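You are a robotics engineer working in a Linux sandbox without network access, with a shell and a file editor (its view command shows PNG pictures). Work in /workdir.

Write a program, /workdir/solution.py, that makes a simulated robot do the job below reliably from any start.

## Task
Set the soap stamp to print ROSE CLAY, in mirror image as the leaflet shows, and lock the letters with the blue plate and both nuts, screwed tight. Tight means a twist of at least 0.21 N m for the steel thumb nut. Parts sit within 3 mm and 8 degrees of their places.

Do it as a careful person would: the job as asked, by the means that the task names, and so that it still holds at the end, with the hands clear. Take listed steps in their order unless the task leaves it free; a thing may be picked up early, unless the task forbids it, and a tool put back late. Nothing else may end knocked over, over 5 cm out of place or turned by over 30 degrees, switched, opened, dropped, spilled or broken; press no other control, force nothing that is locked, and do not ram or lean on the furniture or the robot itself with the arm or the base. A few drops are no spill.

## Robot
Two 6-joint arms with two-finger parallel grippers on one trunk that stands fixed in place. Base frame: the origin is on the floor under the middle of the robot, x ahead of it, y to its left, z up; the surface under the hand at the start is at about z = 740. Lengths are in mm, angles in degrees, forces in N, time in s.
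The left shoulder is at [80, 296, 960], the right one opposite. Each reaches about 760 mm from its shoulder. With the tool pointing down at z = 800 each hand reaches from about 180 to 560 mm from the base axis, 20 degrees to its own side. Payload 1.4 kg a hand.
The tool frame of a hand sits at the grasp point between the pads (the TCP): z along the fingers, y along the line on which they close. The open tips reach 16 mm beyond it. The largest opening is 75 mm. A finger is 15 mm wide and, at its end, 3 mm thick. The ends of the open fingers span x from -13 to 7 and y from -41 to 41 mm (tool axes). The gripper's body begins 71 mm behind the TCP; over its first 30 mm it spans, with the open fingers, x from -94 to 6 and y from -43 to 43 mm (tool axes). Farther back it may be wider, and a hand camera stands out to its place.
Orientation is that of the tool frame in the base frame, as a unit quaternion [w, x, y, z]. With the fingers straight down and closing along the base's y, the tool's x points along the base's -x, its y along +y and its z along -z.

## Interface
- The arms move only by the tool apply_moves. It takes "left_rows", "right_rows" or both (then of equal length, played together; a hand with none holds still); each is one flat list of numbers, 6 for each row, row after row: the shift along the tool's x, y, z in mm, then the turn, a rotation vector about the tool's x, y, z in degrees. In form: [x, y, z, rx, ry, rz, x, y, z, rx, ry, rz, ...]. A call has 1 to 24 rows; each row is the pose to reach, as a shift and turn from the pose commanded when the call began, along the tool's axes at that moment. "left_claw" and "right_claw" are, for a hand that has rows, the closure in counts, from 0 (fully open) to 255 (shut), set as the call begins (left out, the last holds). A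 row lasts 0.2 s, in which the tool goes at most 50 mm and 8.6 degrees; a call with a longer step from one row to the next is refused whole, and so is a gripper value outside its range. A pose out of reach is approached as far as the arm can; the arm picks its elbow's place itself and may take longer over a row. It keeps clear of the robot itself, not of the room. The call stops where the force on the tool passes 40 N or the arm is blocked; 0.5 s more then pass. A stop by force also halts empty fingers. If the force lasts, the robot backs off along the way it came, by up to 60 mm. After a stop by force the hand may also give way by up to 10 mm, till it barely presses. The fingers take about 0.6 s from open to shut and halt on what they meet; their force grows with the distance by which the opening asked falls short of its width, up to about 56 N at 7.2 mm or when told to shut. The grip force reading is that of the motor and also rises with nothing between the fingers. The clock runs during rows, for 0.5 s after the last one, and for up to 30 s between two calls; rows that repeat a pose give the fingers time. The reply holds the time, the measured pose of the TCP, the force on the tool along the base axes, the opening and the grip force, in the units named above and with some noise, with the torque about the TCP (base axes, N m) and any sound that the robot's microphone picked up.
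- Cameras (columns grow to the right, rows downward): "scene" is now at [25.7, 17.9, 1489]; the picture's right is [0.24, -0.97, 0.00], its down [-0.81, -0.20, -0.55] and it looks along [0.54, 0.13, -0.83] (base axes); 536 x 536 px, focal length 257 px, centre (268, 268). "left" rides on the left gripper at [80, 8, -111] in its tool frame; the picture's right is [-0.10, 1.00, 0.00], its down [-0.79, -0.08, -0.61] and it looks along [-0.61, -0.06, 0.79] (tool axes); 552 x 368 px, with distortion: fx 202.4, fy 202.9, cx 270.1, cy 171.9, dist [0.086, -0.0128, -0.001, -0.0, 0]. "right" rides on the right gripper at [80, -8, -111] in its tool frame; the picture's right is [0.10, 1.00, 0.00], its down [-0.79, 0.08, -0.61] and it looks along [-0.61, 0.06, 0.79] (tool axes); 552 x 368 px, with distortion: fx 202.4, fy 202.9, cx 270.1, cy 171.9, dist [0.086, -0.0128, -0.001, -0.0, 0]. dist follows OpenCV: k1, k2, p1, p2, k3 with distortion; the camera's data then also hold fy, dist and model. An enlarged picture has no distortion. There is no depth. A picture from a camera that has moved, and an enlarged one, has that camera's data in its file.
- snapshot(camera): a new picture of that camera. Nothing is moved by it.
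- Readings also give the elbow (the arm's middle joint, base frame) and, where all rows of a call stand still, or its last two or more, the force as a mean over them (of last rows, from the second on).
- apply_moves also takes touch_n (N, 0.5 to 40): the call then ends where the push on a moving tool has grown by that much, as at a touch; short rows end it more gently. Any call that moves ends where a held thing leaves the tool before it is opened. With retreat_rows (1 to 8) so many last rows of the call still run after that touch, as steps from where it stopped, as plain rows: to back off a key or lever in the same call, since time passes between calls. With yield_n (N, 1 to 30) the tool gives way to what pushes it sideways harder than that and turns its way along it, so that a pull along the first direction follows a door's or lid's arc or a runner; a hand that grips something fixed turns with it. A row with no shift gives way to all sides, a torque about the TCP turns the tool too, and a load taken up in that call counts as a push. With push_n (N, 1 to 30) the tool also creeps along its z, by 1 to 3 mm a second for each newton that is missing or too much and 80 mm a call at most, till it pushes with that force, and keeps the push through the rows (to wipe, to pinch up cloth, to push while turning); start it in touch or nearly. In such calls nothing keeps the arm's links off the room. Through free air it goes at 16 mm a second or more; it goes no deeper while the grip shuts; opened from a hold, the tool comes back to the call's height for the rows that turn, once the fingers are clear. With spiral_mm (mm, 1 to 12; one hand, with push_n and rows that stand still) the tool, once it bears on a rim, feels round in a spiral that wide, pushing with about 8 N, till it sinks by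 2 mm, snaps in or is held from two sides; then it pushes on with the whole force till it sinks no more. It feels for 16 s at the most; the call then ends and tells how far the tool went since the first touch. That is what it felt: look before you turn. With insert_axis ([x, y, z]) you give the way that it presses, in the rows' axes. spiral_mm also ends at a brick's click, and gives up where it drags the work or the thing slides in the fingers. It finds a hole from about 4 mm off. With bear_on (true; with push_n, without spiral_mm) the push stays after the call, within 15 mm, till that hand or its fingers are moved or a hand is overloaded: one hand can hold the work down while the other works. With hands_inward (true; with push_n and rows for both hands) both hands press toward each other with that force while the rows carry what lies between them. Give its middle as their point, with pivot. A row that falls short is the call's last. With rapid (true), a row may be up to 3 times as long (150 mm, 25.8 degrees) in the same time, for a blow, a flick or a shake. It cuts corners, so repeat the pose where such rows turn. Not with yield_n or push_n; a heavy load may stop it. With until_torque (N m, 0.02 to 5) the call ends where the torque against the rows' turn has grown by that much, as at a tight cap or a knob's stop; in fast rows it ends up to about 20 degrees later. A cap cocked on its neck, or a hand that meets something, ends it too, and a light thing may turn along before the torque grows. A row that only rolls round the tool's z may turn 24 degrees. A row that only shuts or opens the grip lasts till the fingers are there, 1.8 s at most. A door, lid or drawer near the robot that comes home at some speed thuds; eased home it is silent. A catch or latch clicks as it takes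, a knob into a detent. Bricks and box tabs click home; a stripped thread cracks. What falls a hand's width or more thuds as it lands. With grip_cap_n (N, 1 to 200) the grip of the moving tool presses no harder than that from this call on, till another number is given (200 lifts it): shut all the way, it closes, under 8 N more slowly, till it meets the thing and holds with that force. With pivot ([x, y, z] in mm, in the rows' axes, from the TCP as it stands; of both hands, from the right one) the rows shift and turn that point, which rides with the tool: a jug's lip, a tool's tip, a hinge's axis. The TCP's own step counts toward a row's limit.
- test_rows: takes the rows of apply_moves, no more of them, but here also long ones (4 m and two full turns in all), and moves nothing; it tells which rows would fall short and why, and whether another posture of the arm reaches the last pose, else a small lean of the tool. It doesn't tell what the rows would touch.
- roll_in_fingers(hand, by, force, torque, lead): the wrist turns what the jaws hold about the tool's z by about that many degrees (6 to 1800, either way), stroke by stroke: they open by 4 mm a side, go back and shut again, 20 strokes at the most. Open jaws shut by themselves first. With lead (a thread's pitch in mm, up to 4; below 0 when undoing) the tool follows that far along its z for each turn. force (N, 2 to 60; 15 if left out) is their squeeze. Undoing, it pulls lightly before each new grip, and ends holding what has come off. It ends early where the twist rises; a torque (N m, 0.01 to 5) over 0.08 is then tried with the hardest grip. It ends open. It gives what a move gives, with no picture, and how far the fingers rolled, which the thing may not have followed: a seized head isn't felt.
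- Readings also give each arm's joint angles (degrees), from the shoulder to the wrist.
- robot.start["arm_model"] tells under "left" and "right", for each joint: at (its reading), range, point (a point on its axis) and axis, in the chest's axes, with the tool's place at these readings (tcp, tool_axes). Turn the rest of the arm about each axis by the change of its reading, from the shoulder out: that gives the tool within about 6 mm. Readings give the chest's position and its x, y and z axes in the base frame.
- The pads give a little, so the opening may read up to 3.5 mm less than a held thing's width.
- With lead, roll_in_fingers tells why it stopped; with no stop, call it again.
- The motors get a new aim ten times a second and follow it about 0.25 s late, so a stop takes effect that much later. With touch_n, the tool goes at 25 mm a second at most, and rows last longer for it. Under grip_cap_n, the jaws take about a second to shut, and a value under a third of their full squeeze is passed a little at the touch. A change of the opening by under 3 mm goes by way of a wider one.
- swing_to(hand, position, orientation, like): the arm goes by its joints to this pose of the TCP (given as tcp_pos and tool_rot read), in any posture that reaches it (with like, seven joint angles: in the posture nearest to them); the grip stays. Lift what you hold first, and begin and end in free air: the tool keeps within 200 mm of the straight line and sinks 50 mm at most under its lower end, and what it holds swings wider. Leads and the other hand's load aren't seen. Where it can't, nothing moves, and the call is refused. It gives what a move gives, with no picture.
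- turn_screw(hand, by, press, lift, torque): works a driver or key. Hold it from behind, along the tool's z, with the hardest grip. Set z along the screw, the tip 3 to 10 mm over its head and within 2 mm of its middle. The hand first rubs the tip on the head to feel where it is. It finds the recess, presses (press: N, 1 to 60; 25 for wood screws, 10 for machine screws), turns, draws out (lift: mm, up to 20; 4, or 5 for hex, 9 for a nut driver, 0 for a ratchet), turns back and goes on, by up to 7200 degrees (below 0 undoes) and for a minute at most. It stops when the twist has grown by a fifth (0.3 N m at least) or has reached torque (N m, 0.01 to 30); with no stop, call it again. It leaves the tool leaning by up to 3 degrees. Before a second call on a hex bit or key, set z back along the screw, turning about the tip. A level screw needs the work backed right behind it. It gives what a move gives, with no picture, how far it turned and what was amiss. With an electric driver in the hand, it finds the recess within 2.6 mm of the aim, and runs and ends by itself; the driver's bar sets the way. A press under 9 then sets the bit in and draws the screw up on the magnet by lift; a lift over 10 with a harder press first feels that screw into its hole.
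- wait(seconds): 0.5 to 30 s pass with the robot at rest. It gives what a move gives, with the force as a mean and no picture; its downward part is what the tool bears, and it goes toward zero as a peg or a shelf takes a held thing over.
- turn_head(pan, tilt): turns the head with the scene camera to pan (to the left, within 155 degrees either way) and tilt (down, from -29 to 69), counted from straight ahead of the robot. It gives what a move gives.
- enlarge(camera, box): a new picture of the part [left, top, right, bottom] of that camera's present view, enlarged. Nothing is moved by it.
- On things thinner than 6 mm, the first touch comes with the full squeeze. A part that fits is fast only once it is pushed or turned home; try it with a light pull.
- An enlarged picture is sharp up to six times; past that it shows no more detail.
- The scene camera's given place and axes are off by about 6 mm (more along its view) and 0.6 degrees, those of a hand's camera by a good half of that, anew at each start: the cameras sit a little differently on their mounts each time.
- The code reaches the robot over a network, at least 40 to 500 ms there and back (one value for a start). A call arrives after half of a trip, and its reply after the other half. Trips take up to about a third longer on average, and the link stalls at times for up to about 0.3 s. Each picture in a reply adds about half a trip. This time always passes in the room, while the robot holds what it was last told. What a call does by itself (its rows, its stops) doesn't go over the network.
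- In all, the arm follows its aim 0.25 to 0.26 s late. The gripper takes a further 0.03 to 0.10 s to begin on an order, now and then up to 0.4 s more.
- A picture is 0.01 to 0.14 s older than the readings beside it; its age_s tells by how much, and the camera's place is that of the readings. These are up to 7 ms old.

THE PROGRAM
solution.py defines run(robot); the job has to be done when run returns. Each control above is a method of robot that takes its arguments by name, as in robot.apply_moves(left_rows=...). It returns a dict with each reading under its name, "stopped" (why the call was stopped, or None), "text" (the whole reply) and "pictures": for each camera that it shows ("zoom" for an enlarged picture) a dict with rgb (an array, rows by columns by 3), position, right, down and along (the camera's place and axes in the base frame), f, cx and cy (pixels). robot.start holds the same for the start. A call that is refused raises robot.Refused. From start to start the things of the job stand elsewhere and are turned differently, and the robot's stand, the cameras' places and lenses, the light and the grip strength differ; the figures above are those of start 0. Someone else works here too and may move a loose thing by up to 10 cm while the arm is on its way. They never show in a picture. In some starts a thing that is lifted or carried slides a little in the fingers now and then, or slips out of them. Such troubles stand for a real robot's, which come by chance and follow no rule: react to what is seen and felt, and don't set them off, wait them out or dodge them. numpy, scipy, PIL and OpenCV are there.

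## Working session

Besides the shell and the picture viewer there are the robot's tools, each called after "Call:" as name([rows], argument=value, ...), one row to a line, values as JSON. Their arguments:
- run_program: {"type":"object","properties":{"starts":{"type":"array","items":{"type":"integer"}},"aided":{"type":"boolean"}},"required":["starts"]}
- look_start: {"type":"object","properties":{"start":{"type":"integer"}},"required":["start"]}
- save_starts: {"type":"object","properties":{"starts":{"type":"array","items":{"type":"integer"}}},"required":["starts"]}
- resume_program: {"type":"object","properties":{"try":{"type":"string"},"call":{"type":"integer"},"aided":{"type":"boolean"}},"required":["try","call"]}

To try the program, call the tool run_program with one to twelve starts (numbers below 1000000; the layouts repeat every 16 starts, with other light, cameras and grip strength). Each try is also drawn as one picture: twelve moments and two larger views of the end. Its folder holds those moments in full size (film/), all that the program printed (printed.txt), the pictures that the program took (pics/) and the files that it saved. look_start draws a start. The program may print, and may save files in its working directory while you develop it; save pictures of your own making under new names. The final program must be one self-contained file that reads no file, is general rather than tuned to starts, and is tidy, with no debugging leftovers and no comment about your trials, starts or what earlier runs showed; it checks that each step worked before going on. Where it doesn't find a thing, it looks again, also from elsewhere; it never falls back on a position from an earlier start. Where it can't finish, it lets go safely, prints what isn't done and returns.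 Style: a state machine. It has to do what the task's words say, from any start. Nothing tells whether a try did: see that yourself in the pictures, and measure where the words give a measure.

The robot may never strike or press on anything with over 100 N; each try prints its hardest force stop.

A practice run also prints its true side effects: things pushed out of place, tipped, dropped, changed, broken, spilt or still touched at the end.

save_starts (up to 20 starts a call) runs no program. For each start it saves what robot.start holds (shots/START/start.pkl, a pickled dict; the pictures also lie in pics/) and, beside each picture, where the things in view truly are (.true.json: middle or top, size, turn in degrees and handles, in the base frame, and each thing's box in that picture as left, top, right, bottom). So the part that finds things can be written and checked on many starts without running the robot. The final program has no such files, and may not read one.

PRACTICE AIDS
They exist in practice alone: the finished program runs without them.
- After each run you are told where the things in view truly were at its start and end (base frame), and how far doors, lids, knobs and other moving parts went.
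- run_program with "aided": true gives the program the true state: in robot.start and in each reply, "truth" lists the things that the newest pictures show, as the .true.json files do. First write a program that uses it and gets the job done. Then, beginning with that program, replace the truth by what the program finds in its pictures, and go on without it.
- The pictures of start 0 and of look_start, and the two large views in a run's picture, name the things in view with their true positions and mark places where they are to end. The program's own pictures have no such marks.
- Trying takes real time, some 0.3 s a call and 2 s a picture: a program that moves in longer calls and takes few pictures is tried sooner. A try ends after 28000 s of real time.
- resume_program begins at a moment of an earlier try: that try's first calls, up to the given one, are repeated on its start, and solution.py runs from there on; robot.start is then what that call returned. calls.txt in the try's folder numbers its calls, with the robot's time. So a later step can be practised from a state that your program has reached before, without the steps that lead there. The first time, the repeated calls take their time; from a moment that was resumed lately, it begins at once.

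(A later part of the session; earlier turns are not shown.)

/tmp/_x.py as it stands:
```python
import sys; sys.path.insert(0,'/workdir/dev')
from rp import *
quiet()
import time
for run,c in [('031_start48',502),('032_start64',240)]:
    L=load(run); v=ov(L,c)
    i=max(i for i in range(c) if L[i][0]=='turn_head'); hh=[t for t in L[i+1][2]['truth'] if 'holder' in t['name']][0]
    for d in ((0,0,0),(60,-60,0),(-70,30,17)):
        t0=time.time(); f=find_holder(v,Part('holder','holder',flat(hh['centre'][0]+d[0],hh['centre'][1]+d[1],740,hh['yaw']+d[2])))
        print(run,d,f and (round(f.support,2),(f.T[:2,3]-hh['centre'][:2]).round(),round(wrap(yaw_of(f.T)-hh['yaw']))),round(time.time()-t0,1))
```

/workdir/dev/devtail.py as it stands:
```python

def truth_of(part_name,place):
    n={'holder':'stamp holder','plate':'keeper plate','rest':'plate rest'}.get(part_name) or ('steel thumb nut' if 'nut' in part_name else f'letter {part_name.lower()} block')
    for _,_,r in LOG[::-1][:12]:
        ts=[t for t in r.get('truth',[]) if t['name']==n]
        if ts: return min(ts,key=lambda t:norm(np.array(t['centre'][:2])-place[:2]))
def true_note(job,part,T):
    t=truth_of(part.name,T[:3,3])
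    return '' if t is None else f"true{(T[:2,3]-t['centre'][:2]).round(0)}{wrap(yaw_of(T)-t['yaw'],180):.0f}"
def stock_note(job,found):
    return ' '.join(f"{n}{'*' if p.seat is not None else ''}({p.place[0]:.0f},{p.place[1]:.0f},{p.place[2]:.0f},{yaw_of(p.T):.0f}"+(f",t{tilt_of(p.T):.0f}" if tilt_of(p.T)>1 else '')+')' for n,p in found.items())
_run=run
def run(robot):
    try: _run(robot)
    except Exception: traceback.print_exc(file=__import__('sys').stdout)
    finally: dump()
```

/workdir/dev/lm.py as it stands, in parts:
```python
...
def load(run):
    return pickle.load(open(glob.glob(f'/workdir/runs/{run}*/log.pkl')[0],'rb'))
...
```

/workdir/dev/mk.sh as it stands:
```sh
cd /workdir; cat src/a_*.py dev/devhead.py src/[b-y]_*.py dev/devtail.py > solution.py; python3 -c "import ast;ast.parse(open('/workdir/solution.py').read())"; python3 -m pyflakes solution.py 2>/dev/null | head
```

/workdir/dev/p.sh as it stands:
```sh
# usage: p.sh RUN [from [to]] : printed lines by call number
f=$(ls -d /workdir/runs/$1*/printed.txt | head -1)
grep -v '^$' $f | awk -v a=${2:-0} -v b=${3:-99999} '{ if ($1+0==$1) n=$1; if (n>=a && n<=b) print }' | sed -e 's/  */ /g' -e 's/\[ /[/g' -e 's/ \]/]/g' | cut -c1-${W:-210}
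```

```bash
cd /workdir; cat src/g_stock.py; cat dev/py.sh; cat dev/q.sh; cat dev/sum.sh
```

```text
# ---------------------------------------------------------------- taking stock

WORDS, SPARE_LETTERS, NUTS = 'ROSECLAY', 'KT', ('nut 1', 'nut 2')


def cover_up(view, part, grow=3):
    for solid in part.solids:
        view.hide(solid, grow)


def name_blocks(found, letters):
    """Give each block that was found the letter that suits the whole set best."""
    table = np.array([[max(scores[letter, q] for q in range(4)) for letter in letters] for _, scores in found])
    for i, k in zip(*linear_sum_assignment(-table.reshape(len(found), len(letters)))):
        (T, scores), letter = found[i], letters[k]
        if table[i, k] > max(0.6, max(scores.values()) - 0.12):
            yield Part(letter, 'block', T @ turn(Z, 90 * max(range(4), key=lambda q: scores[letter, q])))


def seated_nut(view, H, seat):
    """The pose of the nut on this stud, if there is one."""
    reaches = np.geomspace(max(4.0, 2.5 * view.scale(H[:3, 3])), 2, 5)
    fits = [fit_edges([view], SHAPES['nut'], H @ seat @ shift(z=z), [1, 1, 4, .2, .2, .01], reaches=reaches)
            for z in (0, 4, 8)]
    fit = max(fits, key=lambda fit: fit.support)
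    face = view.project(carry(fit.T, [(9 * np.cos(a), 9 * np.sin(a), NUT_TOP) for a in np.arange(0, 6.2, .4)]))
    blue = view.sample(face, view.coloured(BLUE).astype(np.float32)).mean()
    say('   stud', seat[0, 3], fit.support, blue, twist(inv(H @ seat) @ fit.T)[:3])  # DEV
    return fit.T if fit.support > 0.6 and blue < 0.3 else None


def plate_height(view, H):
    """How far the plate lies above the holder."""
    plate = fit_edges([view], SHAPES['plate'], H @ shift(z=HOLDER_TOP + 1), [1, 1, 3, .5, .5, .5], reaches=(4, 3, 2, 2))
    rim = fit_edges([view], SHAPES['rim'], H, [1, 1, 3, .2, .2, .2], reaches=(4, 3, 2, 2))
    say('   rim', rim.support, rim.count, twist(inv(H) @ rim.T), 'plate', plate.support, twist(inv(H) @ plate.T))  # DEV
    say('   plate height', (inv(rim.T) @ plate.T)[2, 3] - HOLDER_TOP)  # DEV
    return (inv(rim.T) @ plate.T)[2, 3] - HOLDER_TOP


def plate_and_rest(view, H, before):
    seat, fit = shift(z=HOLDER_TOP), find_plate(view)
    if fit is None:
        return []
    home = fit_edges([view], SHAPES['plate'], H @ seat, [1, 1, 2, .5, .5, .5], reaches=(4, 3, 2, 2))
    say('   plate', fit.support, twist(inv(H) @ fit.T), 'home', home.support, twist(inv(H @ seat) @ home.T))  # DEV
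    off = twist(inv(H @ seat) @ fit.T)
    likely = norm(off[:2]) < 12 and (off[2] < 2 or ('plate' in before and before['plate'].seat is not None))
    if home.support > (0.4 if likely else max(0.5, fit.support - 0.08)) and norm(twist(inv(H @ seat) @ home.T)) < 3:
        return [Part('plate', 'plate', H @ seat, seat)]
    if fit.support < 0.45:
        return []
    plate = Part('plate', 'plate', fit.T)
    if tilt_of(fit.T) > 3 or plate.top > TABLE + 30 or norm(fit.T[:2, 3] - H[:2, 3]) < 50:
        return [plate]
    by_rest = 'rest' not in before or norm(before['rest'].place[:2] - fit.T[:2, 3]) < 25
    level = TABLE + REST_TOP * (by_rest and fit.T[2, 3] > TABLE + 3)
    plate.T = levelled(resting(view, fit.T, shift(z=level)), level)
    return [plate, Part('rest', 'rest', levelled(plate.T, TABLE))] if level > TABLE else [plate]


def pocketed(view, H):
    """The blocks that stand in pockets. Only those in their own, the right way round, have a seat."""
    for letter in WORDS:
        seat = seats(Part(letter, 'block', H))[0]
        scores = read_letter(view, H @ seat, 2)
        (other, quarter), best = max(scores.items(), key=lambda item: item[1])
        turned = H @ seat @ turn(Z, 90 * quarter)
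        if scores[letter, 0] > max(0.6, best - 0.07) and pale_strokes(view, H @ seat, letter):
            yield Part(letter, 'block', H @ seat, seat)
        elif best > 0.8 and quarter % 2 == 0 and pale_strokes(view, turned, other):
            yield Part(other, 'block', turned)


def loose_parts(view, known, held):
    """The blocks and nuts that the picture shows besides the known parts and the held one."""
    def wanted(names):
        return [name for name in names if name != held and name not in known and name not in found]

    def note(new):
        for part in list(new):
            found[part.name] = part
            cover_up(view, part)
            cover_up(bare, part)

    found, view, bare = {}, view.copy(), view.copy()
    supports = [part for part in known.values() if part.kind in ('holder', 'plate')]
    for part in known.values():
        cover_up(bare, part)
        if part.kind in ('block', 'nut'):
            cover_up(view, part)
    note(name_blocks(find_blocks(bare.copy()), wanted(WORDS + SPARE_LETTERS)))
    if wanted(NUTS):
        note(Part(name, 'nut', levelled(fit.T, TABLE)) for name, fit in zip(wanted(NUTS), find_nuts(bare, TABLE)))
    if wanted(WORDS):
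        strays = [fit.T for fit in find_strays(view, 'block', supports)]
        note(name_blocks([(T, read_letter(view, T)) for T in strays if tilt_of(T) < 25], wanted(WORDS + SPARE_LETTERS)))
        note(Part(name, 'block', T) for name, T in zip(wanted(WORDS + SPARE_LETTERS), [T for T in strays if tilt_of(T) >= 25]))
    for support in supports:
        fits = [fit for fit in find_nuts(view, support.top) if support.covers(fit.T[:3, 3])] if wanted(NUTS) else []
        note(Part(name, 'nut', fit.T) for name, fit in zip(wanted(NUTS), fits))
    if wanted(NUTS):
        note(Part(name, 'nut', levelled(fit.T, TABLE) if tilt_of(fit.T) < 10 else fit.T)
             for name, fit in zip(wanted(NUTS), find_strays(bare, 'nut', [])))
    return found


def take_stock(view, before, held):
    """All the parts that the picture shows, by name, but for the one that is held. What the plate hides or
    the nuts lock, and the spare letters if they are not seen, are taken to be where they were."""
    fit = find_holder(view, before.get('holder'))
    if fit is None or fit.support < 0.45:
        return {}
    view.camera = shift(z=TABLE - fit.T[2, 3]) @ view.camera
    H = levelled(fit.T, TABLE)
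    parts = {'holder': Part('holder', 'holder', H), **{name: before[name] for name in ('rest',) if name in before}}

    def keep(kinds):
        parts.update({name: Part(name, part.kind, H @ part.seat, part.seat) for name, part in before.items()
                      if part.kind in kinds and part.seat is not None})

    if any(part.kind == 'nut' and part.seat is not None for part in before.values()):
        keep(['plate'])
    elif held != 'plate':
        parts.update({part.name: part for part in plate_and_rest(view, H, before)})
    parts.update({part.name: part for part in sorted(pocketed(view, H), key=lambda part: part.seat is not None)
                  if part.name != held})
    plate = parts.get('plate')
    if plate is not None and plate.top > TABLE + 24 and any(plate.covers(carry(H, (*at, 0)), 20) for at in POCKETS.values()):
        keep(['block'])
    if plate is not None and plate.seat is not None:
        found = [(seated_nut(view, H, seat), seat) for seat in seats(Part('nut', 'nut', H))]
        parts.update({name: Part(name, 'nut', T, seat) for name, (T, seat) in
                      zip([name for name in NUTS if name != held], [pair for pair in found if pair[0] is not None])})
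    parts.update(loose_parts(view, parts, held))
    return {**{name: before[name] for name in SPARE_LETTERS if name in before}, **parts}
# usage: sh dev/py.sh <<'E' ... E
(echo "import sys; sys.path.insert(0,'/workdir/dev')"; echo "from rp import *"; cat) > /tmp/_x.py; python3 /tmp/_x.py "$@"
sh /workdir/dev/p.sh $1 $2 $3 | grep -v 'letter [ROSECLAY] .*brass\|innov\|STATE\|refit' | sed "s/{'stops so far.*//" | cut -c1-${W:-175}
# usage: sum.sh RUN from to : moves and troubles
sh /workdir/dev/p.sh $1 $2 $3 | awk '/MOVE/{printf "%s:%s/%s/t%.0f%s ", $1,$3=="nut"?"nut"$4:$3, substr($3=="nut"?$5:$4,1,1), $3=="nut"?$8:$7, ($0 ~ /None/)?"":">T"; next} /SUNK/{gsub(/[][]/,""); printf "(%.0f,%.0f,%.0f) ",$3,$4,$5; next} /STATE drag/{printf "%s:DRAG ",$1; next} /NUDGE/{printf "%s:NUDGE ",$1; next} /STATE survey/{printf "%s:Sv ",$1; next} /STATE tighten/{printf "%s:TIGHTEN ",$1; next} /on purpose/{printf "[DROP] "; next} /^[A-Za-z]/{s=substr($0,1,75); if (s==last) printf "[=] "; else printf "[!! %s] ", s; last=s; next}'; echo
```

```bash
cd /workdir; W=230 sh dev/q.sh 036_start114 280 315; echo; W=230 sh dev/q.sh 036_start109 150 172; cat dev/rp.py
```

```text
280 held plate 0.8 189 [0.54 0.23 -0.32 0.19 -0.17 0.19] open 57.3
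281 sight holder 12 0.99 39 [1.26 0.45 -2.02 1.82 0.24 -0.31]
282 458.0s l n6 {} [417. 107.4 814.2] err [-0.3 -1. -0.2] [-0.6 0.5 0.1] F [0.3 -0.4 -0.4] op 57.3 
282 hover est-plan [0.5 0.1 0.] true-est [0.1 -0.2 0.] tilt 21/21
283 463.5s l n24 {} [417.1 110.7 799.5] err [0.4 -2.8 9.8] [-0.1 -0.9 -0.1] F [-0.4 -0.6 5.] op 57.3 
284 468.8s l n23 {} [425.7 114.5 778.2] err [5.8 -3.5 13.7] [-0.4 -1.4 0.3] F [1.7 -1.4 4.1] op 57.3 
284 SUNK [-0.62 0.31 -0.74 -0.07 -0.02 0.21]
285 469.9s l n2 {} [425.3 114.2 779.] err [-0.4 -0.3 0.8] [0.2 0.1 -0.1] F [-1.5 1.1 -0.2] op 57.3 
286 472.1s l n7 {'left_claw': 10} [424.8 115.7 821.2] err [-0.9 1.3 -1.9] [0.2 0.2 -0.] F [-0.6 0.2 -1.] op 72.2 
287 473.8s l n5 {'left_claw': 255} [426.2 114.6 816.9] err [0.4 0.1 2.4] [0.1 -0.3 0.2] F [0.2 0.1 1.2] op 0.0 
288 sight holder 12 0.87 240 [-0.76 0.36 -0.2 0.3 0.34 0.39]
289 476.0s l n6 {} [427. 113.9 788.8] err [1.7 -1. 1.8] [0.1 -0.2 -0.2] F [-0.6 -0.3 0.6] op 0.0 
290 479.3s l n13 {} [426.6 112.8 784.] err [-10.8 11.7 11.7] [2.5 2.1 0.4] F [-6.1 3.9 5.7] op 0.0 
291 482.5s l n13 {} [424.5 115.9 784.1] err [4.3 -1.3 15.] [-0.1 -1.3 -0.1] F [3.4 -1.6 3.5] op 0.0 
291 PRESSED [1.38 -0.3 0.4 -0.17 0.29 0.13]
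292 483.6s l n2 {} [425.1 117.3 785.1] err [0.6 1.4 1.] [-0. -0.1 0.2] F [2.6 -1.5 -0.1] op 0.0 
293 485.0s l n4 {} [424.3 118.2 834.4] err [-0.2 2.4 -0.6] [0. 0.1 0.1] F [-0.6 -0.9 -0.8] op 0.0 
294 sight holder 8 0.85 249 [-0.87 0.89 0.34 0.08 0.45 0.03]
294 rim 0.99 83 [0. 0.11 0.13 0. -0.02 -0.11] plate 0.7 [-1.13 -0.77 26.63 -0.02 -0.04 -0.14]
294 plate height 3.5
295 487.0s l n5 {'left_claw': 255} [426.9 116.9 817.5] err [0.9 1. 3.] [0.1 -0.3 -0.] F [0.3 -0.1 1.5] op 0.0 
296 sight holder 12 0.83 240 [0.01 0.49 -0.41 0.15 0.47 0.01]
297 489.2s l n6 {} [428. 114.9 789.7] err [2.6 -0. 3.2] [0.2 -0.2 -0.] F [-1.5 -0.5 0.5] op 0.0 
298 492.6s l n13 {} [427.4 112.3 784.] err [-10.6 10.3 11.8] [2.2 2.2 0.2] F [-4.9 3.2 7.7] op 0.0 
299 495.8s l n13 {} [424.5 116.4 784.] err [3.6 -1.8 14.9] [-0. -1.2 0.] F [-5.5 3.2 6.2] op 0.0 
299 PRESSED [1.44 -1.13 0.55 -0.2 0.4 0.04]
300 496.9s l n2 {} [424.6 117.1 785.2] err [0.1 0.7 1.2] [-0. -0.1 0.1] F [1.4 -0.5 1.6] op 0.0 
301 498.5s l n5 {} [425.1 117.7 832.7] err [0.6 1.4 -2.3] [0. 0.1 0.1] F [-1.1 0. -0.8] op 0.0 
302 sight holder 8 0.86 250 [-0.14 -0.81 0.35 -0. 0.23 -0.09]
302 rim 0.99 83 [-0. 0.08 0.18 0. -0.03 -0.07] plate 0.71 [-1.24 -0.72 26.65 -0.03 -0.08 -0.18]
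302 plate height 3.47
303 500.6s l n5 {'left_claw': 255} [427.7 117.2 817.2] err [1.9 1.8 2.7] [-0.1 -0.1 0.1] F [-0.2 -0.6 1.3] op 0.0 
304 sight holder 12 0.85 240 [-0.19 0.52 -0.27 0.01 0.2 0.05]
305 502.8s l n6 {} [426.3 114.3 791.7] err [2.1 0.3 4.9] [-0.1 -0.3 0.] F [0.6 0.5 0.9] op 0.0 
306 506.1s l n13 {} [426.7 111.6 784.] err [-11.1 9.7 11.8] [2.5 2.5 0.4] F [-8.9 6.5 5.4] op 0.0 
307 509.4s l n13 {} [426.7 114.5 783.9] err [6. -3.5 14.9] [-0.6 -1.5 -0.1] F [-1.5 1. 5.1] op 0.0 
307 PRESSED [-1.43 -0.44 0.62 0.01 -0.22 0.14]
308 510.4s l n2 {} [425.6 114.4 785.3] err [-1.1 -0.1 1.4] [0.3 0.1 -0.] F [-0.9 1.3 0.2] op 0.0 
309 511.8s l n4 {} [426.7 114.4 831.3] err [0. 0. -3.8] [0.2 0.2 -0.] F [0.3 0.6 -1.6] op 0.0 
310 sight holder 8 0.84 249 [-0.25 -0.79 0.27 0.01 0.49 -0.08]
310 rim 0.99 82 [0. 0.09 0.15 0. -0.01 -0.08] plate 0.7 [-1.02 -0.78 26.37 0.01 -0.01 -0.13]
310 plate height 3.23
press_plate: the plate does not lie flat on the holder
311 514.2s l n7 {'left_claw': 221} [426.5 115.3 848.1] err [-0.3 0.9 -3.2] [0.2 0.3 -0.] F [1.2 -1.3 -1.8] op 10.1 
312 517.7s l n14 {'left_claw': 0} [246.3 481.5 959.7] err [-3.7 1.5 -0.3] [0.2 0.2 -0.2] F [2.3 1.2 0.7] op 74.9 

150 sight holder 8 0.82 63 [-0.05 0.19 -0.16 0.13 0.47 0.22]
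150 hover est-plan [-4.4 2.8 3.] true-est [0.2 -0.4 0.9] tilt 17/18
151 263.7s l n19 {} [336.4 -79.8 782.7] err [8.7 -9.2 17.5] [-2. -2.2 0.2] F [-1.3 2.3 5.3] op 13.0 
151 SUNK [-0.64 -0.05 -0.97 -0.16 0.09 0.33]
152 264.9s l n2 {} [337.3 -79.8 783.4] err [0.9 0. 0.6] [-0.2 -0.1 -0.] F [1. -1.9 0.4] op 13.0 
153 267.2s l n7 {'left_claw': 180} [336.6 -78.6 830.1] err [0.4 1.1 -2.1] [-0.1 0. -0.1] F [-0.4 -0.1 -0.8] op 22.1 
154 sight holder 8 0.9 75 [-0.31 -0.65 -0.11 0.17 -0.19 -0.15]
154 MOVE Y left 4.88 tilt 56.0 [332.31 20. 740. 0. 0. 60.]
155 273.1s l n21 {'left_claw': 133} [713.5 363.9 828.1] err [4. 0.8 16.4] [0.5 -1.9 0.3] F [-5.7 -0.4 1.6] op 35.9 
156 anchor False [5. -0.52 2.43 0.27 0.57 -0.19]
157 275.4s l n3 {} [711.1 363.8 814.4] err [1.1 0.6 3.3] [0.1 -0.3 -0.] F [-6.4 -1.4 1.5] op 35.9 
158 sight Y 15 0.9 74 [1.11 -14.62 -1.63 1.53 -0.16 3.33]
160 sight Y 15 0.9 74 [1.17 -14.66 -1.43 1.56 -0.16 3.33]
160 MOVE Y left 12.55 tilt 56.0 [332.31 20. 740. 0. 0. 60.]
161 281.1s l n9 {'left_claw': 133} [720.1 357.2 814.7] err [-0.7 0.4 3.6] [-0. -0.3 0.1] F [-6.9 -0.9 1.6] op 35.9 
162 sight Y 15 0.91 74 [3.53 -4.68 0.54 -0.69 0.16 -1.02]
163 284.2s l n7 {} [709.2 355.3 734.8] err [-17.7 -1.9 -29.3] [-0.4 4.4 0.3] F [-4.3 -1.2 -0.2] op 35.9 stopped in row 7 (left hand): the arm was blocked; the commanded pose is now the measured 
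pick: stopped in row 7 (left hand): the arm was blocked; the commanded pose is now the measured one
164 anchor False [-15.35 1.9 -3.78 -0.55 -1.86 0.82]
165 288.3s l n10 {'left_claw': 99} [692.3 352.5 842.1] err [-8.4 -2.2 -30.9] [-0.5 3.5 -0.] F [4.3 0. -3.6] op 46.0 
166 292.6s l n15 {'left_claw': 0} [250.8 480.1 954.4] err [0.6 -0.1 -6.5] [0.8 -1.6 0.2] F [-2.9 -4. -2.8] op 74.9 stopped in row 15 (left hand): the arm was blocked; the commanded pose is now the measured 
survey: stopped in row 15 (left hand): the arm was blocked; the commanded pose is now the measured one
167 anchor False [5.19 -3.8 6.96 0.92 1.27 0.11]
168 295.5s l n6 {'left_claw': 0} [246.8 477. 948.6] err [-3.9 -3. -5.2] [-0.6 0.9 -0.1] F [-2.5 -1.6 -3.] op 74.9 
169 296.7s l n2 {'left_claw': 0} [249.7 480.4 959.9] err [-0.3 0.4 -0.3] [0.3 -0.4 0.2] F [-4.3 -3.3 -2.6] op 74.9 
import sys; sys.path.insert(0,'/workdir/dev')
from h import *
import h as _h, pickle
for n in ('hover_note','true_note','snap'): setattr(_h,n,lambda *a:'')
stock_note=_h.stock_note=lambda job,found:' '.join(f"{n}{'*' if p.seat is not None else ''}({p.place[0]:.0f},{p.place[1]:.0f},{p.place[2]:.0f},{yaw_of(p.T):.0f}"+(f",t{tilt_of(p.T):.0f}" if tilt_of(p.T)>1 else '')+')' for n,p in found.items())
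def ov(L,end):
    return overview(replay(L,max(i for i in range(1,end+1) if L[i-1][0]=='turn_head')))
class FakeLink:
    def __init__(s,L,i): s.L,s.i,s.readings=L,i,state(L,i+1)
    def __call__(s,c,**k):
        assert s.L[s.i][0]==c,(s.i,c,s.L[s.i][0]); s.i+=1; r=s.L[s.i-1][2]
        if 'clock' in r: s.readings=r
        return {**r,'pictures':{n:pic(s.L,s.i) for n in r.get('pictures',{})}}
def restore(run,call,st=None):
    L=load(run); S=[s for s in pickle.load(open(glob.glob(f'/workdir/runs/{run}*/snaps.pkl')[0],'rb')) if s['call']<=call and st in (None,s['state'])][-1]
    job=Job.__new__(Job); job.link=FakeLink(L,S['call']); job.arms=[]
    for d in S['arms']:
        a=Arm.__new__(Arm); vars(a).update(d); a.errors=Errors(a.side); vars(a.errors).update(d['errors']); a.link=job.link; a.adrift=False; a.parked_at=None; a.fingers_found=True; job.arms.append(a)
    N={a.name:a for a in job.arms}; job.parts={p[0]:Part(*p) for p in S['parts']}; job.part=S['part'] and job.parts.get(S['part'][0],Part(*S['part']))
    job.arm=N.get(S['arm']); job.hold=S['hold']; job.setbacks=[(N[n],T) for n,T in S['setbacks']]; job.tight=S['tight']; job.snug=set(); job.attempts=collections.Counter(); job.surveyed=True; job.vain_looks=0
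    return job
def quiet():
    _h.say=lambda *a:None
```

```bash
cd /workdir; cat src/d_arm.py
```

```text
# ---------------------------------------------------------------- kinematics

JOINT_LIMITS = np.array([[-148, 173], [-88, 118], [24, 175], [-88, 88], [2, 178], [-118, 118]], float)
UPPER_ARM, FOREARM, FOREARM_BEND = 264.0, np.hypot(245, 60), np.degrees(np.arctan2(60, 245))
WRIST_LINK, TCP_IN_WRIST = 74.0, np.array([44.0, 0.0, 166.3])
JOINT_STIFFNESS = np.array([80, 75, 75, 12, 11, 10])  # N m per radian


def forward(side, q):
    """The tool's pose at these joint angles; side is 1 for the left arm and -1 for the right one."""
    return (shift(60, 300 * side, 960) @ turn(Z, -side * q[0]) @ shift(x=20) @ turn(Y, q[1]) @ shift(z=UPPER_ARM)
            @ turn(Y, q[2] - 90) @ shift(245, 0, 60) @ turn(Y, q[3] + 90) @ shift(z=WRIST_LINK)
            @ turn(X, side * (90 - q[4])) @ turn(Z, -side * q[5]) @ shift(*TCP_IN_WRIST))


def joints_for(side, T):
    """Joint angles for a tool pose, or None where it lies too far away."""
    wrist = T[:3, 3] - T[:3, :3] @ TCP_IN_WRIST - (60, 300 * side, 960)
    azimuth = np.arctan2(wrist[1], wrist[0])
    out, across = np.array([np.cos(azimuth), np.sin(azimuth), 0]), np.array([-np.sin(azimuth), np.cos(azimuth), 0])
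    along = T[:3, 2]
    lean, pitch = np.arcsin(np.clip(along @ across, -1, 1)), np.arctan2(-along[2], along @ out)
    ahead, up = wrist @ out - WRIST_LINK * np.cos(pitch) - 20, wrist[2] + WRIST_LINK * np.sin(pitch)
    span = np.hypot(ahead, up)
    if not 20 < span < UPPER_ARM + FOREARM:
        return None
    shoulder = np.arctan2(ahead, up) - np.arccos((UPPER_ARM ** 2 + span ** 2 - FOREARM ** 2) / (2 * UPPER_ARM * span))
    elbow = np.arccos((span ** 2 - UPPER_ARM ** 2 - FOREARM ** 2) / (2 * UPPER_ARM * FOREARM)) + np.radians(FOREARM_BEND)
    unrolled = -(out * np.sin(pitch) + Z * np.cos(pitch))
    roll = np.arctan2(T[:3, 0] @ np.cross(along, unrolled), T[:3, 0] @ unrolled)
    return np.degrees([-side * azimuth, shoulder, elbow, pitch - shoulder - elbow + np.pi / 2,
                       np.pi / 2 + side * lean, -side * roll])


def joint_room(side, T):
    """How many degrees the nearest joint is from its end at this pose; below zero when out of reach."""
    q = joints_for(side, T)
    return -99.0 if q is None else min((q - JOINT_LIMITS[:, 0]).min(), (JOINT_LIMITS[:, 1] - q).min())


def pressing(side, T, force):
    """The aim at which the soft joints put this force on whatever keeps the tool at the pose."""
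    q = joints_for(side, T)
    if q is None:
        return T
    levers = np.array([forward(side, q + d)[:3, 3] - T[:3, 3] for d in 0.1 * np.eye(6)]) / 1000 / np.radians(0.1)
    return forward(side, q + np.degrees(levers @ force / JOINT_STIFFNESS))


def downward(yaw, tilt=0.0):
    """Fingers down, closing across the heading yaw, and leaning so that they point that way by tilt."""
    return turn(Z, yaw) @ turn(Y, 180 - tilt)


def between(A, B, share):
    step = twist(inv(A) @ B)
    return A @ untwist(step * share)


# ---------------------------------------------------------------- an arm

class Trouble(Exception):
    """A step did not go as it should."""


class Link:
    """The robot's controls together with the latest readings."""

    def __init__(self, robot):
        self.robot, self.readings = robot, robot.start
        START.append(robot.start)  # DEV

    def __call__(self, control, **arguments):
        reply = getattr(self.robot, control)(**arguments)
        LOG.append((control, arguments, reply))  # DEV
        if 'clock' in reply:
            self.readings = reply
        return reply


def camera_pose(picture):
    u, _, v = np.linalg.svd(np.c_[picture['right'], picture['down'], picture['along']])
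    return pose(picture['position'], u @ v)


def table_colour(picture):
    """The commonest bright, slightly warm colour of a picture."""
    rgb = np.asarray(picture['rgb'], np.float32)[::3, ::3].reshape(-1, 3)
    bright = rgb[rgb.sum(1) > 0.75 * np.percentile(rgb.sum(1), 75)]
    bright = bright[bright.max(1) < 250] if (bright.max(1) < 250).sum() > 50 else bright
    return np.median(bright / bright.mean(1, keepdims=True), 0) * np.median(bright.mean(1))


class Errors:
    """How far the tool truly lies from its reading: a Gaussian process over offsets of the joints, of the
    base and of the hand, and a rest that changes slowly from pose to pose."""

    REST = np.array([4, 4, 2.5, .2, .2, .2])

    def __init__(self, side):
        self.side, self.seen = side, []
        self.offsets, self.places, self.weights = np.zeros(24), np.zeros((0, 12)), np.zeros((0, 6))

    def features(self, T):
        wrist, shoulder = T[:3, 3] - T[:3, :3] @ TCP_IN_WRIST, np.array([60, 300 * self.side, 960])
        out = unit((wrist - shoulder) * (1, 1, 0))
        across = np.array([-out[1], out[0], 0])
        link = unit(T[:3, 2] - across * (T[:3, 2] @ across))
        axes = np.array([Z, across, across, across, np.cross(across, link), T[:3, 2]]) * np.c_[[.8, .8, .8, 2, 2, 2]]
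        hinges = np.array([shoulder, shoulder, shoulder + UPPER_ARM * Z, wrist - WRIST_LINK * link, wrist, wrist])
        columns = np.zeros((4, 6, 6))
        columns[0] = np.c_[np.radians(np.cross(axes, T[:3, 3] - hinges)), axes]
        for block, (frame, mm, degrees) in zip(columns[1:], ((np.eye(3), 5, .4), (T[:3, :3].T, 1.5, .5),
                                                             (np.array([out, across, Z]), 5, 1.5))):
            block[:3, :3], block[3:, 3:] = mm * frame, degrees * frame
        return columns.reshape(24, 6).T, np.r_[T[:3, 3] / 120, T[:3, :3].ravel() / 1.2]

    def add(self, reading, error, spread):
        self.seen = self.seen[-59:] + [(*self.features(reading), error, spread)]
        linear, self.places, errors, spreads = (np.array(column) for column in zip(*self.seen))
        linear, nearness = linear.reshape(-1, 24), np.exp(-.5 * norm(self.places[:, None] - self.places) ** 2)
        K = linear @ linear.T + np.kron(nearness, np.diag(self.REST)) + block_diag(*spreads)
        weights = np.linalg.solve(K, errors.ravel())
        self.offsets, self.weights = linear.T @ weights, weights.reshape(-1, 6)

    def at(self, reading):
        linear, place = self.features(reading)
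        return linear @ self.offsets + self.REST * (np.exp(-.5 * norm(self.places - place) ** 2) @ self.weights)


class Arm:
    """One arm. Its poses are true ones: the readings put right by what its camera has seen."""

    def __init__(self, link, name):
        self.link, self.name, self.side = link, name, 1 if name == 'left' else -1
        picture = link('snapshot', camera=name)['pictures'][name]
        self.lens = picture['f'], np.array([picture['cx'], picture['cy']]), np.array(picture['rgb'].shape[1::-1])
        self.mount = inv(self.reading) @ camera_pose(picture)
        self.white = table_colour(picture)
        self.aim, self.adrift = self.reading, True
        self.errors = Errors(self.side)
        self.parked_at, self.fingers_found = None, False

    def read(self, what):
        return self.link.readings[f'{self.name}_{what}']

    @property
    def reading(self):
        w, x, y, z = self.read('tool_rot')
        return pose(self.read('tcp_pos'), Rotation.from_quat([x, y, z, w]).as_matrix())

    @property
    def opening(self):
        return self.read('opening')

    @property
    def joints(self):
        return np.delete(self.read('joint angles'), 2)

    def true_pose(self, reading):
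        error = self.errors.at(reading)
        return pose(reading[:3, 3] + error[:3], turn(error[3:])[:3, :3] @ reading[:3, :3])

    def reading_for(self, T):
        reading = T
        for _ in range(2):
            error = self.errors.at(reading)
            reading = pose(T[:3, 3] - error[:3], turn(-error[3:])[:3, :3] @ T[:3, :3])
        return reading

    @property
    def tool(self):
        return self.true_pose(self.reading)

    def learn(self, fit, known, doubt):
        """A part seen at the fit's pose is known to lie elsewhere, give or take the doubt along its axes."""
        reading, tool = self.reading, known @ inv(fit.T) @ self.tool
        axes, lever = known[:3, :3], tool[:3, 3] - known[:3, 3]
        effect = np.block([[axes, np.radians(np.cross(axes.T, lever).T)], [np.zeros((3, 3)), axes]])
        spread = 4 * np.linalg.inv(fit.information + 1e-3 * np.eye(6)) + np.diag(np.square(doubt))
        say('   innovation', np.r_[tool[:3, 3] - self.tool[:3, 3], twist(tool @ inv(self.tool))[3:]])  # DEV
        self.errors.add(reading, np.r_[tool[:3, 3] - reading[:3, 3], twist(tool @ inv(reading))[3:]],
                        effect @ spread @ effect.T)

    def play(self, aims, opening=None, **options):
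        """Run through these aims (in terms of the readings), one row each or as many as the step needs."""
        degrees = 21.0 if options.get('rapid') else 8.2
        aims = [row for A, B in zip([self.aim] + aims, aims) for row in self.line(A, B, 48.0, degrees)]
        if opening is not None:
            options[f'{self.name}_claw'] = int(round(np.clip(255 * (1 - opening / 75), 0, 255)))
        self.parked_at = None
        for part in np.array_split(np.arange(len(aims)), -(-len(aims) // 24)):
            rows = [float(v) for i in part for v in twist(inv(self.aim) @ aims[i])]
            reply = self.link('apply_moves', **{f'{self.name}_rows': rows}, **options)
            self.aim = aims[part[-1]]
            trace(self, reply)  # DEV
            if 'out of reach' in reply['text']: say('REACH', reply['text'][reply['text'].index('out of reach'):][:130])  # DEV
            self.adrift |= bool(reply['stopped']) or 'out of reach' in reply['text']
            if reply['stopped']:
                self.aim = self.reading
                if 'until_torque' in options and 'torque' in reply['stopped']:
                    break
                raise Trouble(reply['stopped'])
        return reply

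    def anchor(self):
        """A stop or a pose out of reach shifts the robot's aim. Set it anew, to where the tool is."""
        self.aim = self.reading
        with contextlib.suppress(self.link.robot.Refused):
            self.adrift = bool(self.link('swing_to', hand=self.name, position=self.read('tcp_pos'),
                                         orientation=self.read('tool_rot'), like=self.read('joint angles'))['stopped'])
        say('   anchor', self.adrift, twist(inv(self.aim) @ self.reading))  # DEV

    def off(self, aim):
        return norm(self.reading[:3, 3] - aim[:3, 3])

    def line(self, start, end, step=45.0, degrees=8.0):
        size = twist(inv(start) @ end)
        count = int(max(1, np.ceil(norm(size[:3]) / step), np.ceil(norm(size[3:]) / degrees)))
        return [between(start, end, (i + 1) / count) for i in range(count)]

    def raised(self, T, height):
        """The pose at no less than this height, drawn in toward the shoulder as far as the joints need."""
        T = shift(z=max(0.0, height - T[2, 3])) @ T
        inward = unit(((60, 300 * self.side, 0) - T[:3, 3]) * (1, 1, 0))
        drawn = [shift(*(inward * d)) @ T for d in range(0, 200, 3)]
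        return next((P for P in drawn if joint_room(self.side, P) > 0.5), T)

    def arc(self, start, end, height):
        """Rows from one pose to another by way of the joints, no lower than this height."""
        a, b = joints_for(self.side, start), joints_for(self.side, end)
        if a is None or b is None:
            return self.line(start, end)
        fine = [self.raised(forward(self.side, a + (b - a) * s), height) for s in np.linspace(0, 1, 61)]
        sizes = np.array([twist(inv(A) @ B) for A, B in zip(fine, fine[1:])])
        effort = np.r_[0, np.cumsum(np.maximum(norm(sizes[:, :3]) / 44, norm(sizes[:, 3:]) / 7.7) + 1e-6)]
        count = int(np.ceil(effort[-1]))
        at = np.interp(np.arange(1, count) * effort[-1] / count, effort, np.arange(61))
        return [between(fine[int(i)], fine[int(i) + 1], i % 1) for i in at] + [end]

    def travel(self, T, height, rest=2, **options):
        """Up to this height, across and down to the pose."""
        end = self.reading_for(T)
        above = [self.raised(P, height) for P in (self.aim, end)]
        aims = [above[0]] * 2 * bool(above[0][2, 3] > self.aim[2, 3] + 1) + self.arc(above[0], above[1], height)
        if above[1][2, 3] > end[2, 3] + 1:
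            aims += [above[1], end]
        self.play(aims + [end] * rest, **options)
        if self.adrift or self.off(end) > 12:
            self.anchor()
            self.play([end] * 3)
        if self.off(end) > 20:
            raise Trouble('the hand does not get there')

    @property
    def lag(self):
        """How far the aim lies beyond where the tool has come to rest."""
        return (self.aim[:3, 3] - self.reading[:3, 3]).clip(-6, 6)

    def descend(self, T, tolerance=2.2):
        """Across and straight down to the pose, making up for the lag; how far off the tool ends."""
        end = self.reading_for(T)
        for attempt in range(5):
            goal = shift(*self.lag) @ end
            above = self.raised(goal, self.aim[2, 3])
            aims = [self.aim] + [above] * 2 * (attempt == 0)
            self.play(aims[1:] + self.line(aims[-1], goal, 12) + [goal])
            if self.off(end) < tolerance + 1.5 * max(0, attempt - 1):
                break
        return self.off(end)

    def touch_down(self):
        """Sink until the tool bears on something, as it shows by staying behind."""
        for _ in range(3):
            high = self.reading
            self.play([shift(z=-down) @ self.aim for down in (3, 6, 9, 9)])
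            if self.reading[2, 3] > self.aim[2, 3] + 5 and self.reading[2, 3] > high[2, 3] - 5:
                break

    def rise(self, height, opening=None, **options):
        """Set the jaws, if told to, and then go straight up to this height."""
        low, high = self.raised(self.aim, min(height, self.aim[2, 3] + 20)), self.raised(self.aim, height)
        wait = [self.aim] * (0 if opening is None else 3)
        self.play(wait + self.line(self.aim, low, 10) + [high, high], opening, **options)
        if self.adrift:
            self.anchor()

    def slacken(self):
        """Stop pushing."""
        if self.adrift:
            self.anchor()
        elif self.off(self.aim) > 5:
            self.play([self.reading] * 2)

    def look(self, points, margin=8, hide_fingers=True):
        """An enlarged picture of the place where these points lie."""
        f, centre, size = self.lens
        seen = carry(inv(self.tool @ self.mount), points)
        pixels = f * seen[:, :2] / np.maximum(seen[:, 2:], 30) + centre
        low, high = np.maximum(pixels.min(0) - margin, 0), np.minimum(pixels.max(0) + margin, size)
        half = np.clip(((high - low) / size).max(), 1 / 6, 0.9) * size / 2
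        middle = np.clip((low + high) / 2, half, size - half)
        box = [int(v) for v in np.r_[middle - half, middle + half].round()]
        picture = self.link('enlarge', camera=self.name, box=box)['pictures']['zoom']
        view = View(picture, self.tool @ self.mount, self.white)
        for hull in finger_hulls(self.opening) if hide_fingers else []:
            view.hide(carry(self.tool, hull))
        return view

    def find_fingers(self):
        """Put right where the camera sits on the hand, by its picture of the open fingers."""
        shape, tool = finger_shape(self.opening), self.tool
        view = self.look(carry(tool, shape.at), 14, hide_fingers=False)
        sight = self.mount[:3, 2]
        found = search_edges(view, shape, [tool @ shift(*(sight * d)) for d in range(-10, 7, 2)], 45)
        fit = fit_edges([view], shape, found[0][1], [8, 8, 8, .05, .05, .05], prior=tool)
        say('fingers', self.name, twist(inv(tool) @ fit.T), fit.support)  # DEV
        if fit.support > 0.6:
            self.mount, self.fingers_found = inv(fit.T) @ view.camera, True
```

```bash
cd /workdir; sh dev/mk.sh; sh dev/py.sh <<'E'
L=load('036_start109')
for i in range(154,170):
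    c,a,r=L[i-1]
    if c in('apply_moves','swing_to'):
        print(i,c,np.round(r['left_joint angles'],1), np.round(r['left_tcp_pos'],1), r['text'][:260].replace('\n',' | ') if i in (155,156,157,161,163,165,166) else '')
        if c=='apply_moves' and i in (161,163): print(np.round(np.reshape(a['left_rows'],(-1,6)),1))
E
```

```text
155 apply_moves [-10.2  71.1   0.   44.7  17.5  64.9 -18.4] [715.6 358.6 804.4] clock: 273.1 | left_tcp_pos: [715.6, 358.6, 804.4] | left_tool_rot: [0.424, 0.15, 0.888, -0.098] | left_ft_force: [4.2, 1.6, 1.4] | left_mean force: [-5.67, -0.43, 1.59] | left_wrist_torque: [0.08, 0.05, -0.05] | left_opening: 35.9 | left_grip_force: 0.2 | left_joint angles: 
156 swing_to [-10.2  71.8   0.   44.1  18.   64.8 -18.4] [714.2 358.3 799. ] clock: 274.1 | left_tcp_pos: [714.2, 358.3, 799.0] | left_tool_rot: [0.419, 0.15, 0.89, -0.1] | left_ft_force: [-3.1, -0.1, -0.8] | left_wrist_torque: [0.01, -0.05, 0.01] | left_opening: 35.9 | left_grip_force: 0.0 | left_joint angles: [-10.2, 71.8, 0.0, 44.1, 18.0, 64.8, -
157 apply_moves [-10.2  73.2   0.   42.6  19.1  64.6 -18.6] [712.7 358.4 791.3] clock: 275.4 | left_tcp_pos: [712.7, 358.4, 791.3] | left_tool_rot: [0.412, 0.15, 0.893, -0.104] | left_ft_force: [-1.3, 0.0, 0.4] | left_mean force: [-6.38, -1.35, 1.52] | left_wrist_torque: [0.04, 0.02, -0.02] | left_opening: 35.9 | left_grip_force: 0.1 | left_joint angles:
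161 apply_moves [ -8.8  76.3   0.   36.7  20.9  68.1 -15.9] [723.4 351.  790. ] clock: 281.1 | left_tcp_pos: [723.4, 351.0, 790.0] | left_tool_rot: [0.412, 0.13, 0.897, -0.089] | left_ft_force: [-1.8, -0.8, 0.4] | left_mean force: [-6.89, -0.93, 1.61] | left_wrist_torque: [0.0, 0.0, 0.0] | left_opening: 35.9 | left_grip_force: 0.0 | left_joint angles: [-
[[-24.4  -2.1 -20.6   0.    0.    0. ]
 [-48.9  -4.2 -41.1   0.    0.    0. ]
 [-48.9  -4.2 -41.1   0.    0.    0. ]
 [-56.1  -7.8 -32.2  -2.6   0.2  -1.2]
 [-56.1  -7.8 -32.2  -2.6   0.2  -1.2]
 [-31.9  -5.  -10.1  -2.6   0.2  -1.2]
 [ -7.8  -2.2  12.   -2.6   0.2  -1.2]
 [ -7.8  -2.2  12.   -2.6   0.2  -1.2]
 [ -7.8  -2.2  12.   -2.6   0.2  -1.2]]
163 apply_moves [ -8.9  89.6   0.   24.7  24.7  67.3 -16.6] [712.8 349.3 712.7] clock: 284.2 | left_tcp_pos: [712.8, 349.3, 712.7] | left_tool_rot: [0.376, 0.131, 0.912, -0.103] | left_ft_force: [-4.3, -1.2, -0.2] | left_wrist_torque: [-0.05, 0.1, 0.01] | left_opening: 35.9 | left_grip_force: 0.1 | left_joint angles: [-8.9, 89.6, 0.0, 24.7, 24.7, 67.3,
[[-2.1  1.4  2.4  1.  -0.1  0.5]
 [-2.1  1.4  2.4  1.  -0.1  0.5]
 [ 5.8  2.3 10.1  1.  -0.1  0.5]
 [13.8  3.1 17.8  1.  -0.1  0.5]
 [21.7  4.  25.5  1.  -0.1  0.5]
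 [29.7  4.9 33.2  1.  -0.1  0.5]
 [29.7  4.9 33.2  1.  -0.1  0.5]]
164 swing_to [ -8.8  88.9   0.   24.2  23.8  67.4 -16.6] [721.4 349.7 726.1] 
165 apply_moves [ -8.9  75.    0.   28.1  39.5  67.3 -16.8] [695.4 346.4 821.1] clock: 288.3 | left_tcp_pos: [695.4, 346.4, 821.1] | left_tool_rot: [0.348, 0.126, 0.922, -0.111] | left_ft_force: [4.3, 0.0, -3.6] | left_wrist_torque: [-0.02, 0.07, 0.04] | left_opening: 46.0 | left_grip_force: 0.0 | left_joint angles: [-8.9, 75.0, 0.0, 28.1, 39.5, 67.3, 
166 apply_moves [-35.2   9.1   0.  101.1  75.5  89.5 -35.5] [252.9 465.5 957. ] clock: 292.6 | left_tcp_pos: [252.9, 465.5, 957.0] | left_tool_rot: [-0.037, 0.002, 0.999, -0.032] | left_ft_force: [-2.9, -4.0, -2.8] | left_wrist_torque: [0.08, -0.06, 0.02] | left_opening: 74.9 | left_grip_force: 0.0 | left_joint angles: [-35.2, 9.1, 0.0, 101.1, 75.5, 89
167 swing_to [-35.1   9.1   0.  102.8  75.3  89.5 -35.5] [247.2 461.3 950.7] 
168 apply_moves [-35.2   9.    0.  102.5  75.1  89.4 -35.5] [249.  462.5 951.8] 
169 apply_moves [-35.2  10.    0.   98.9  78.   89.7 -35.6] [252.  466.  963.2] 
```

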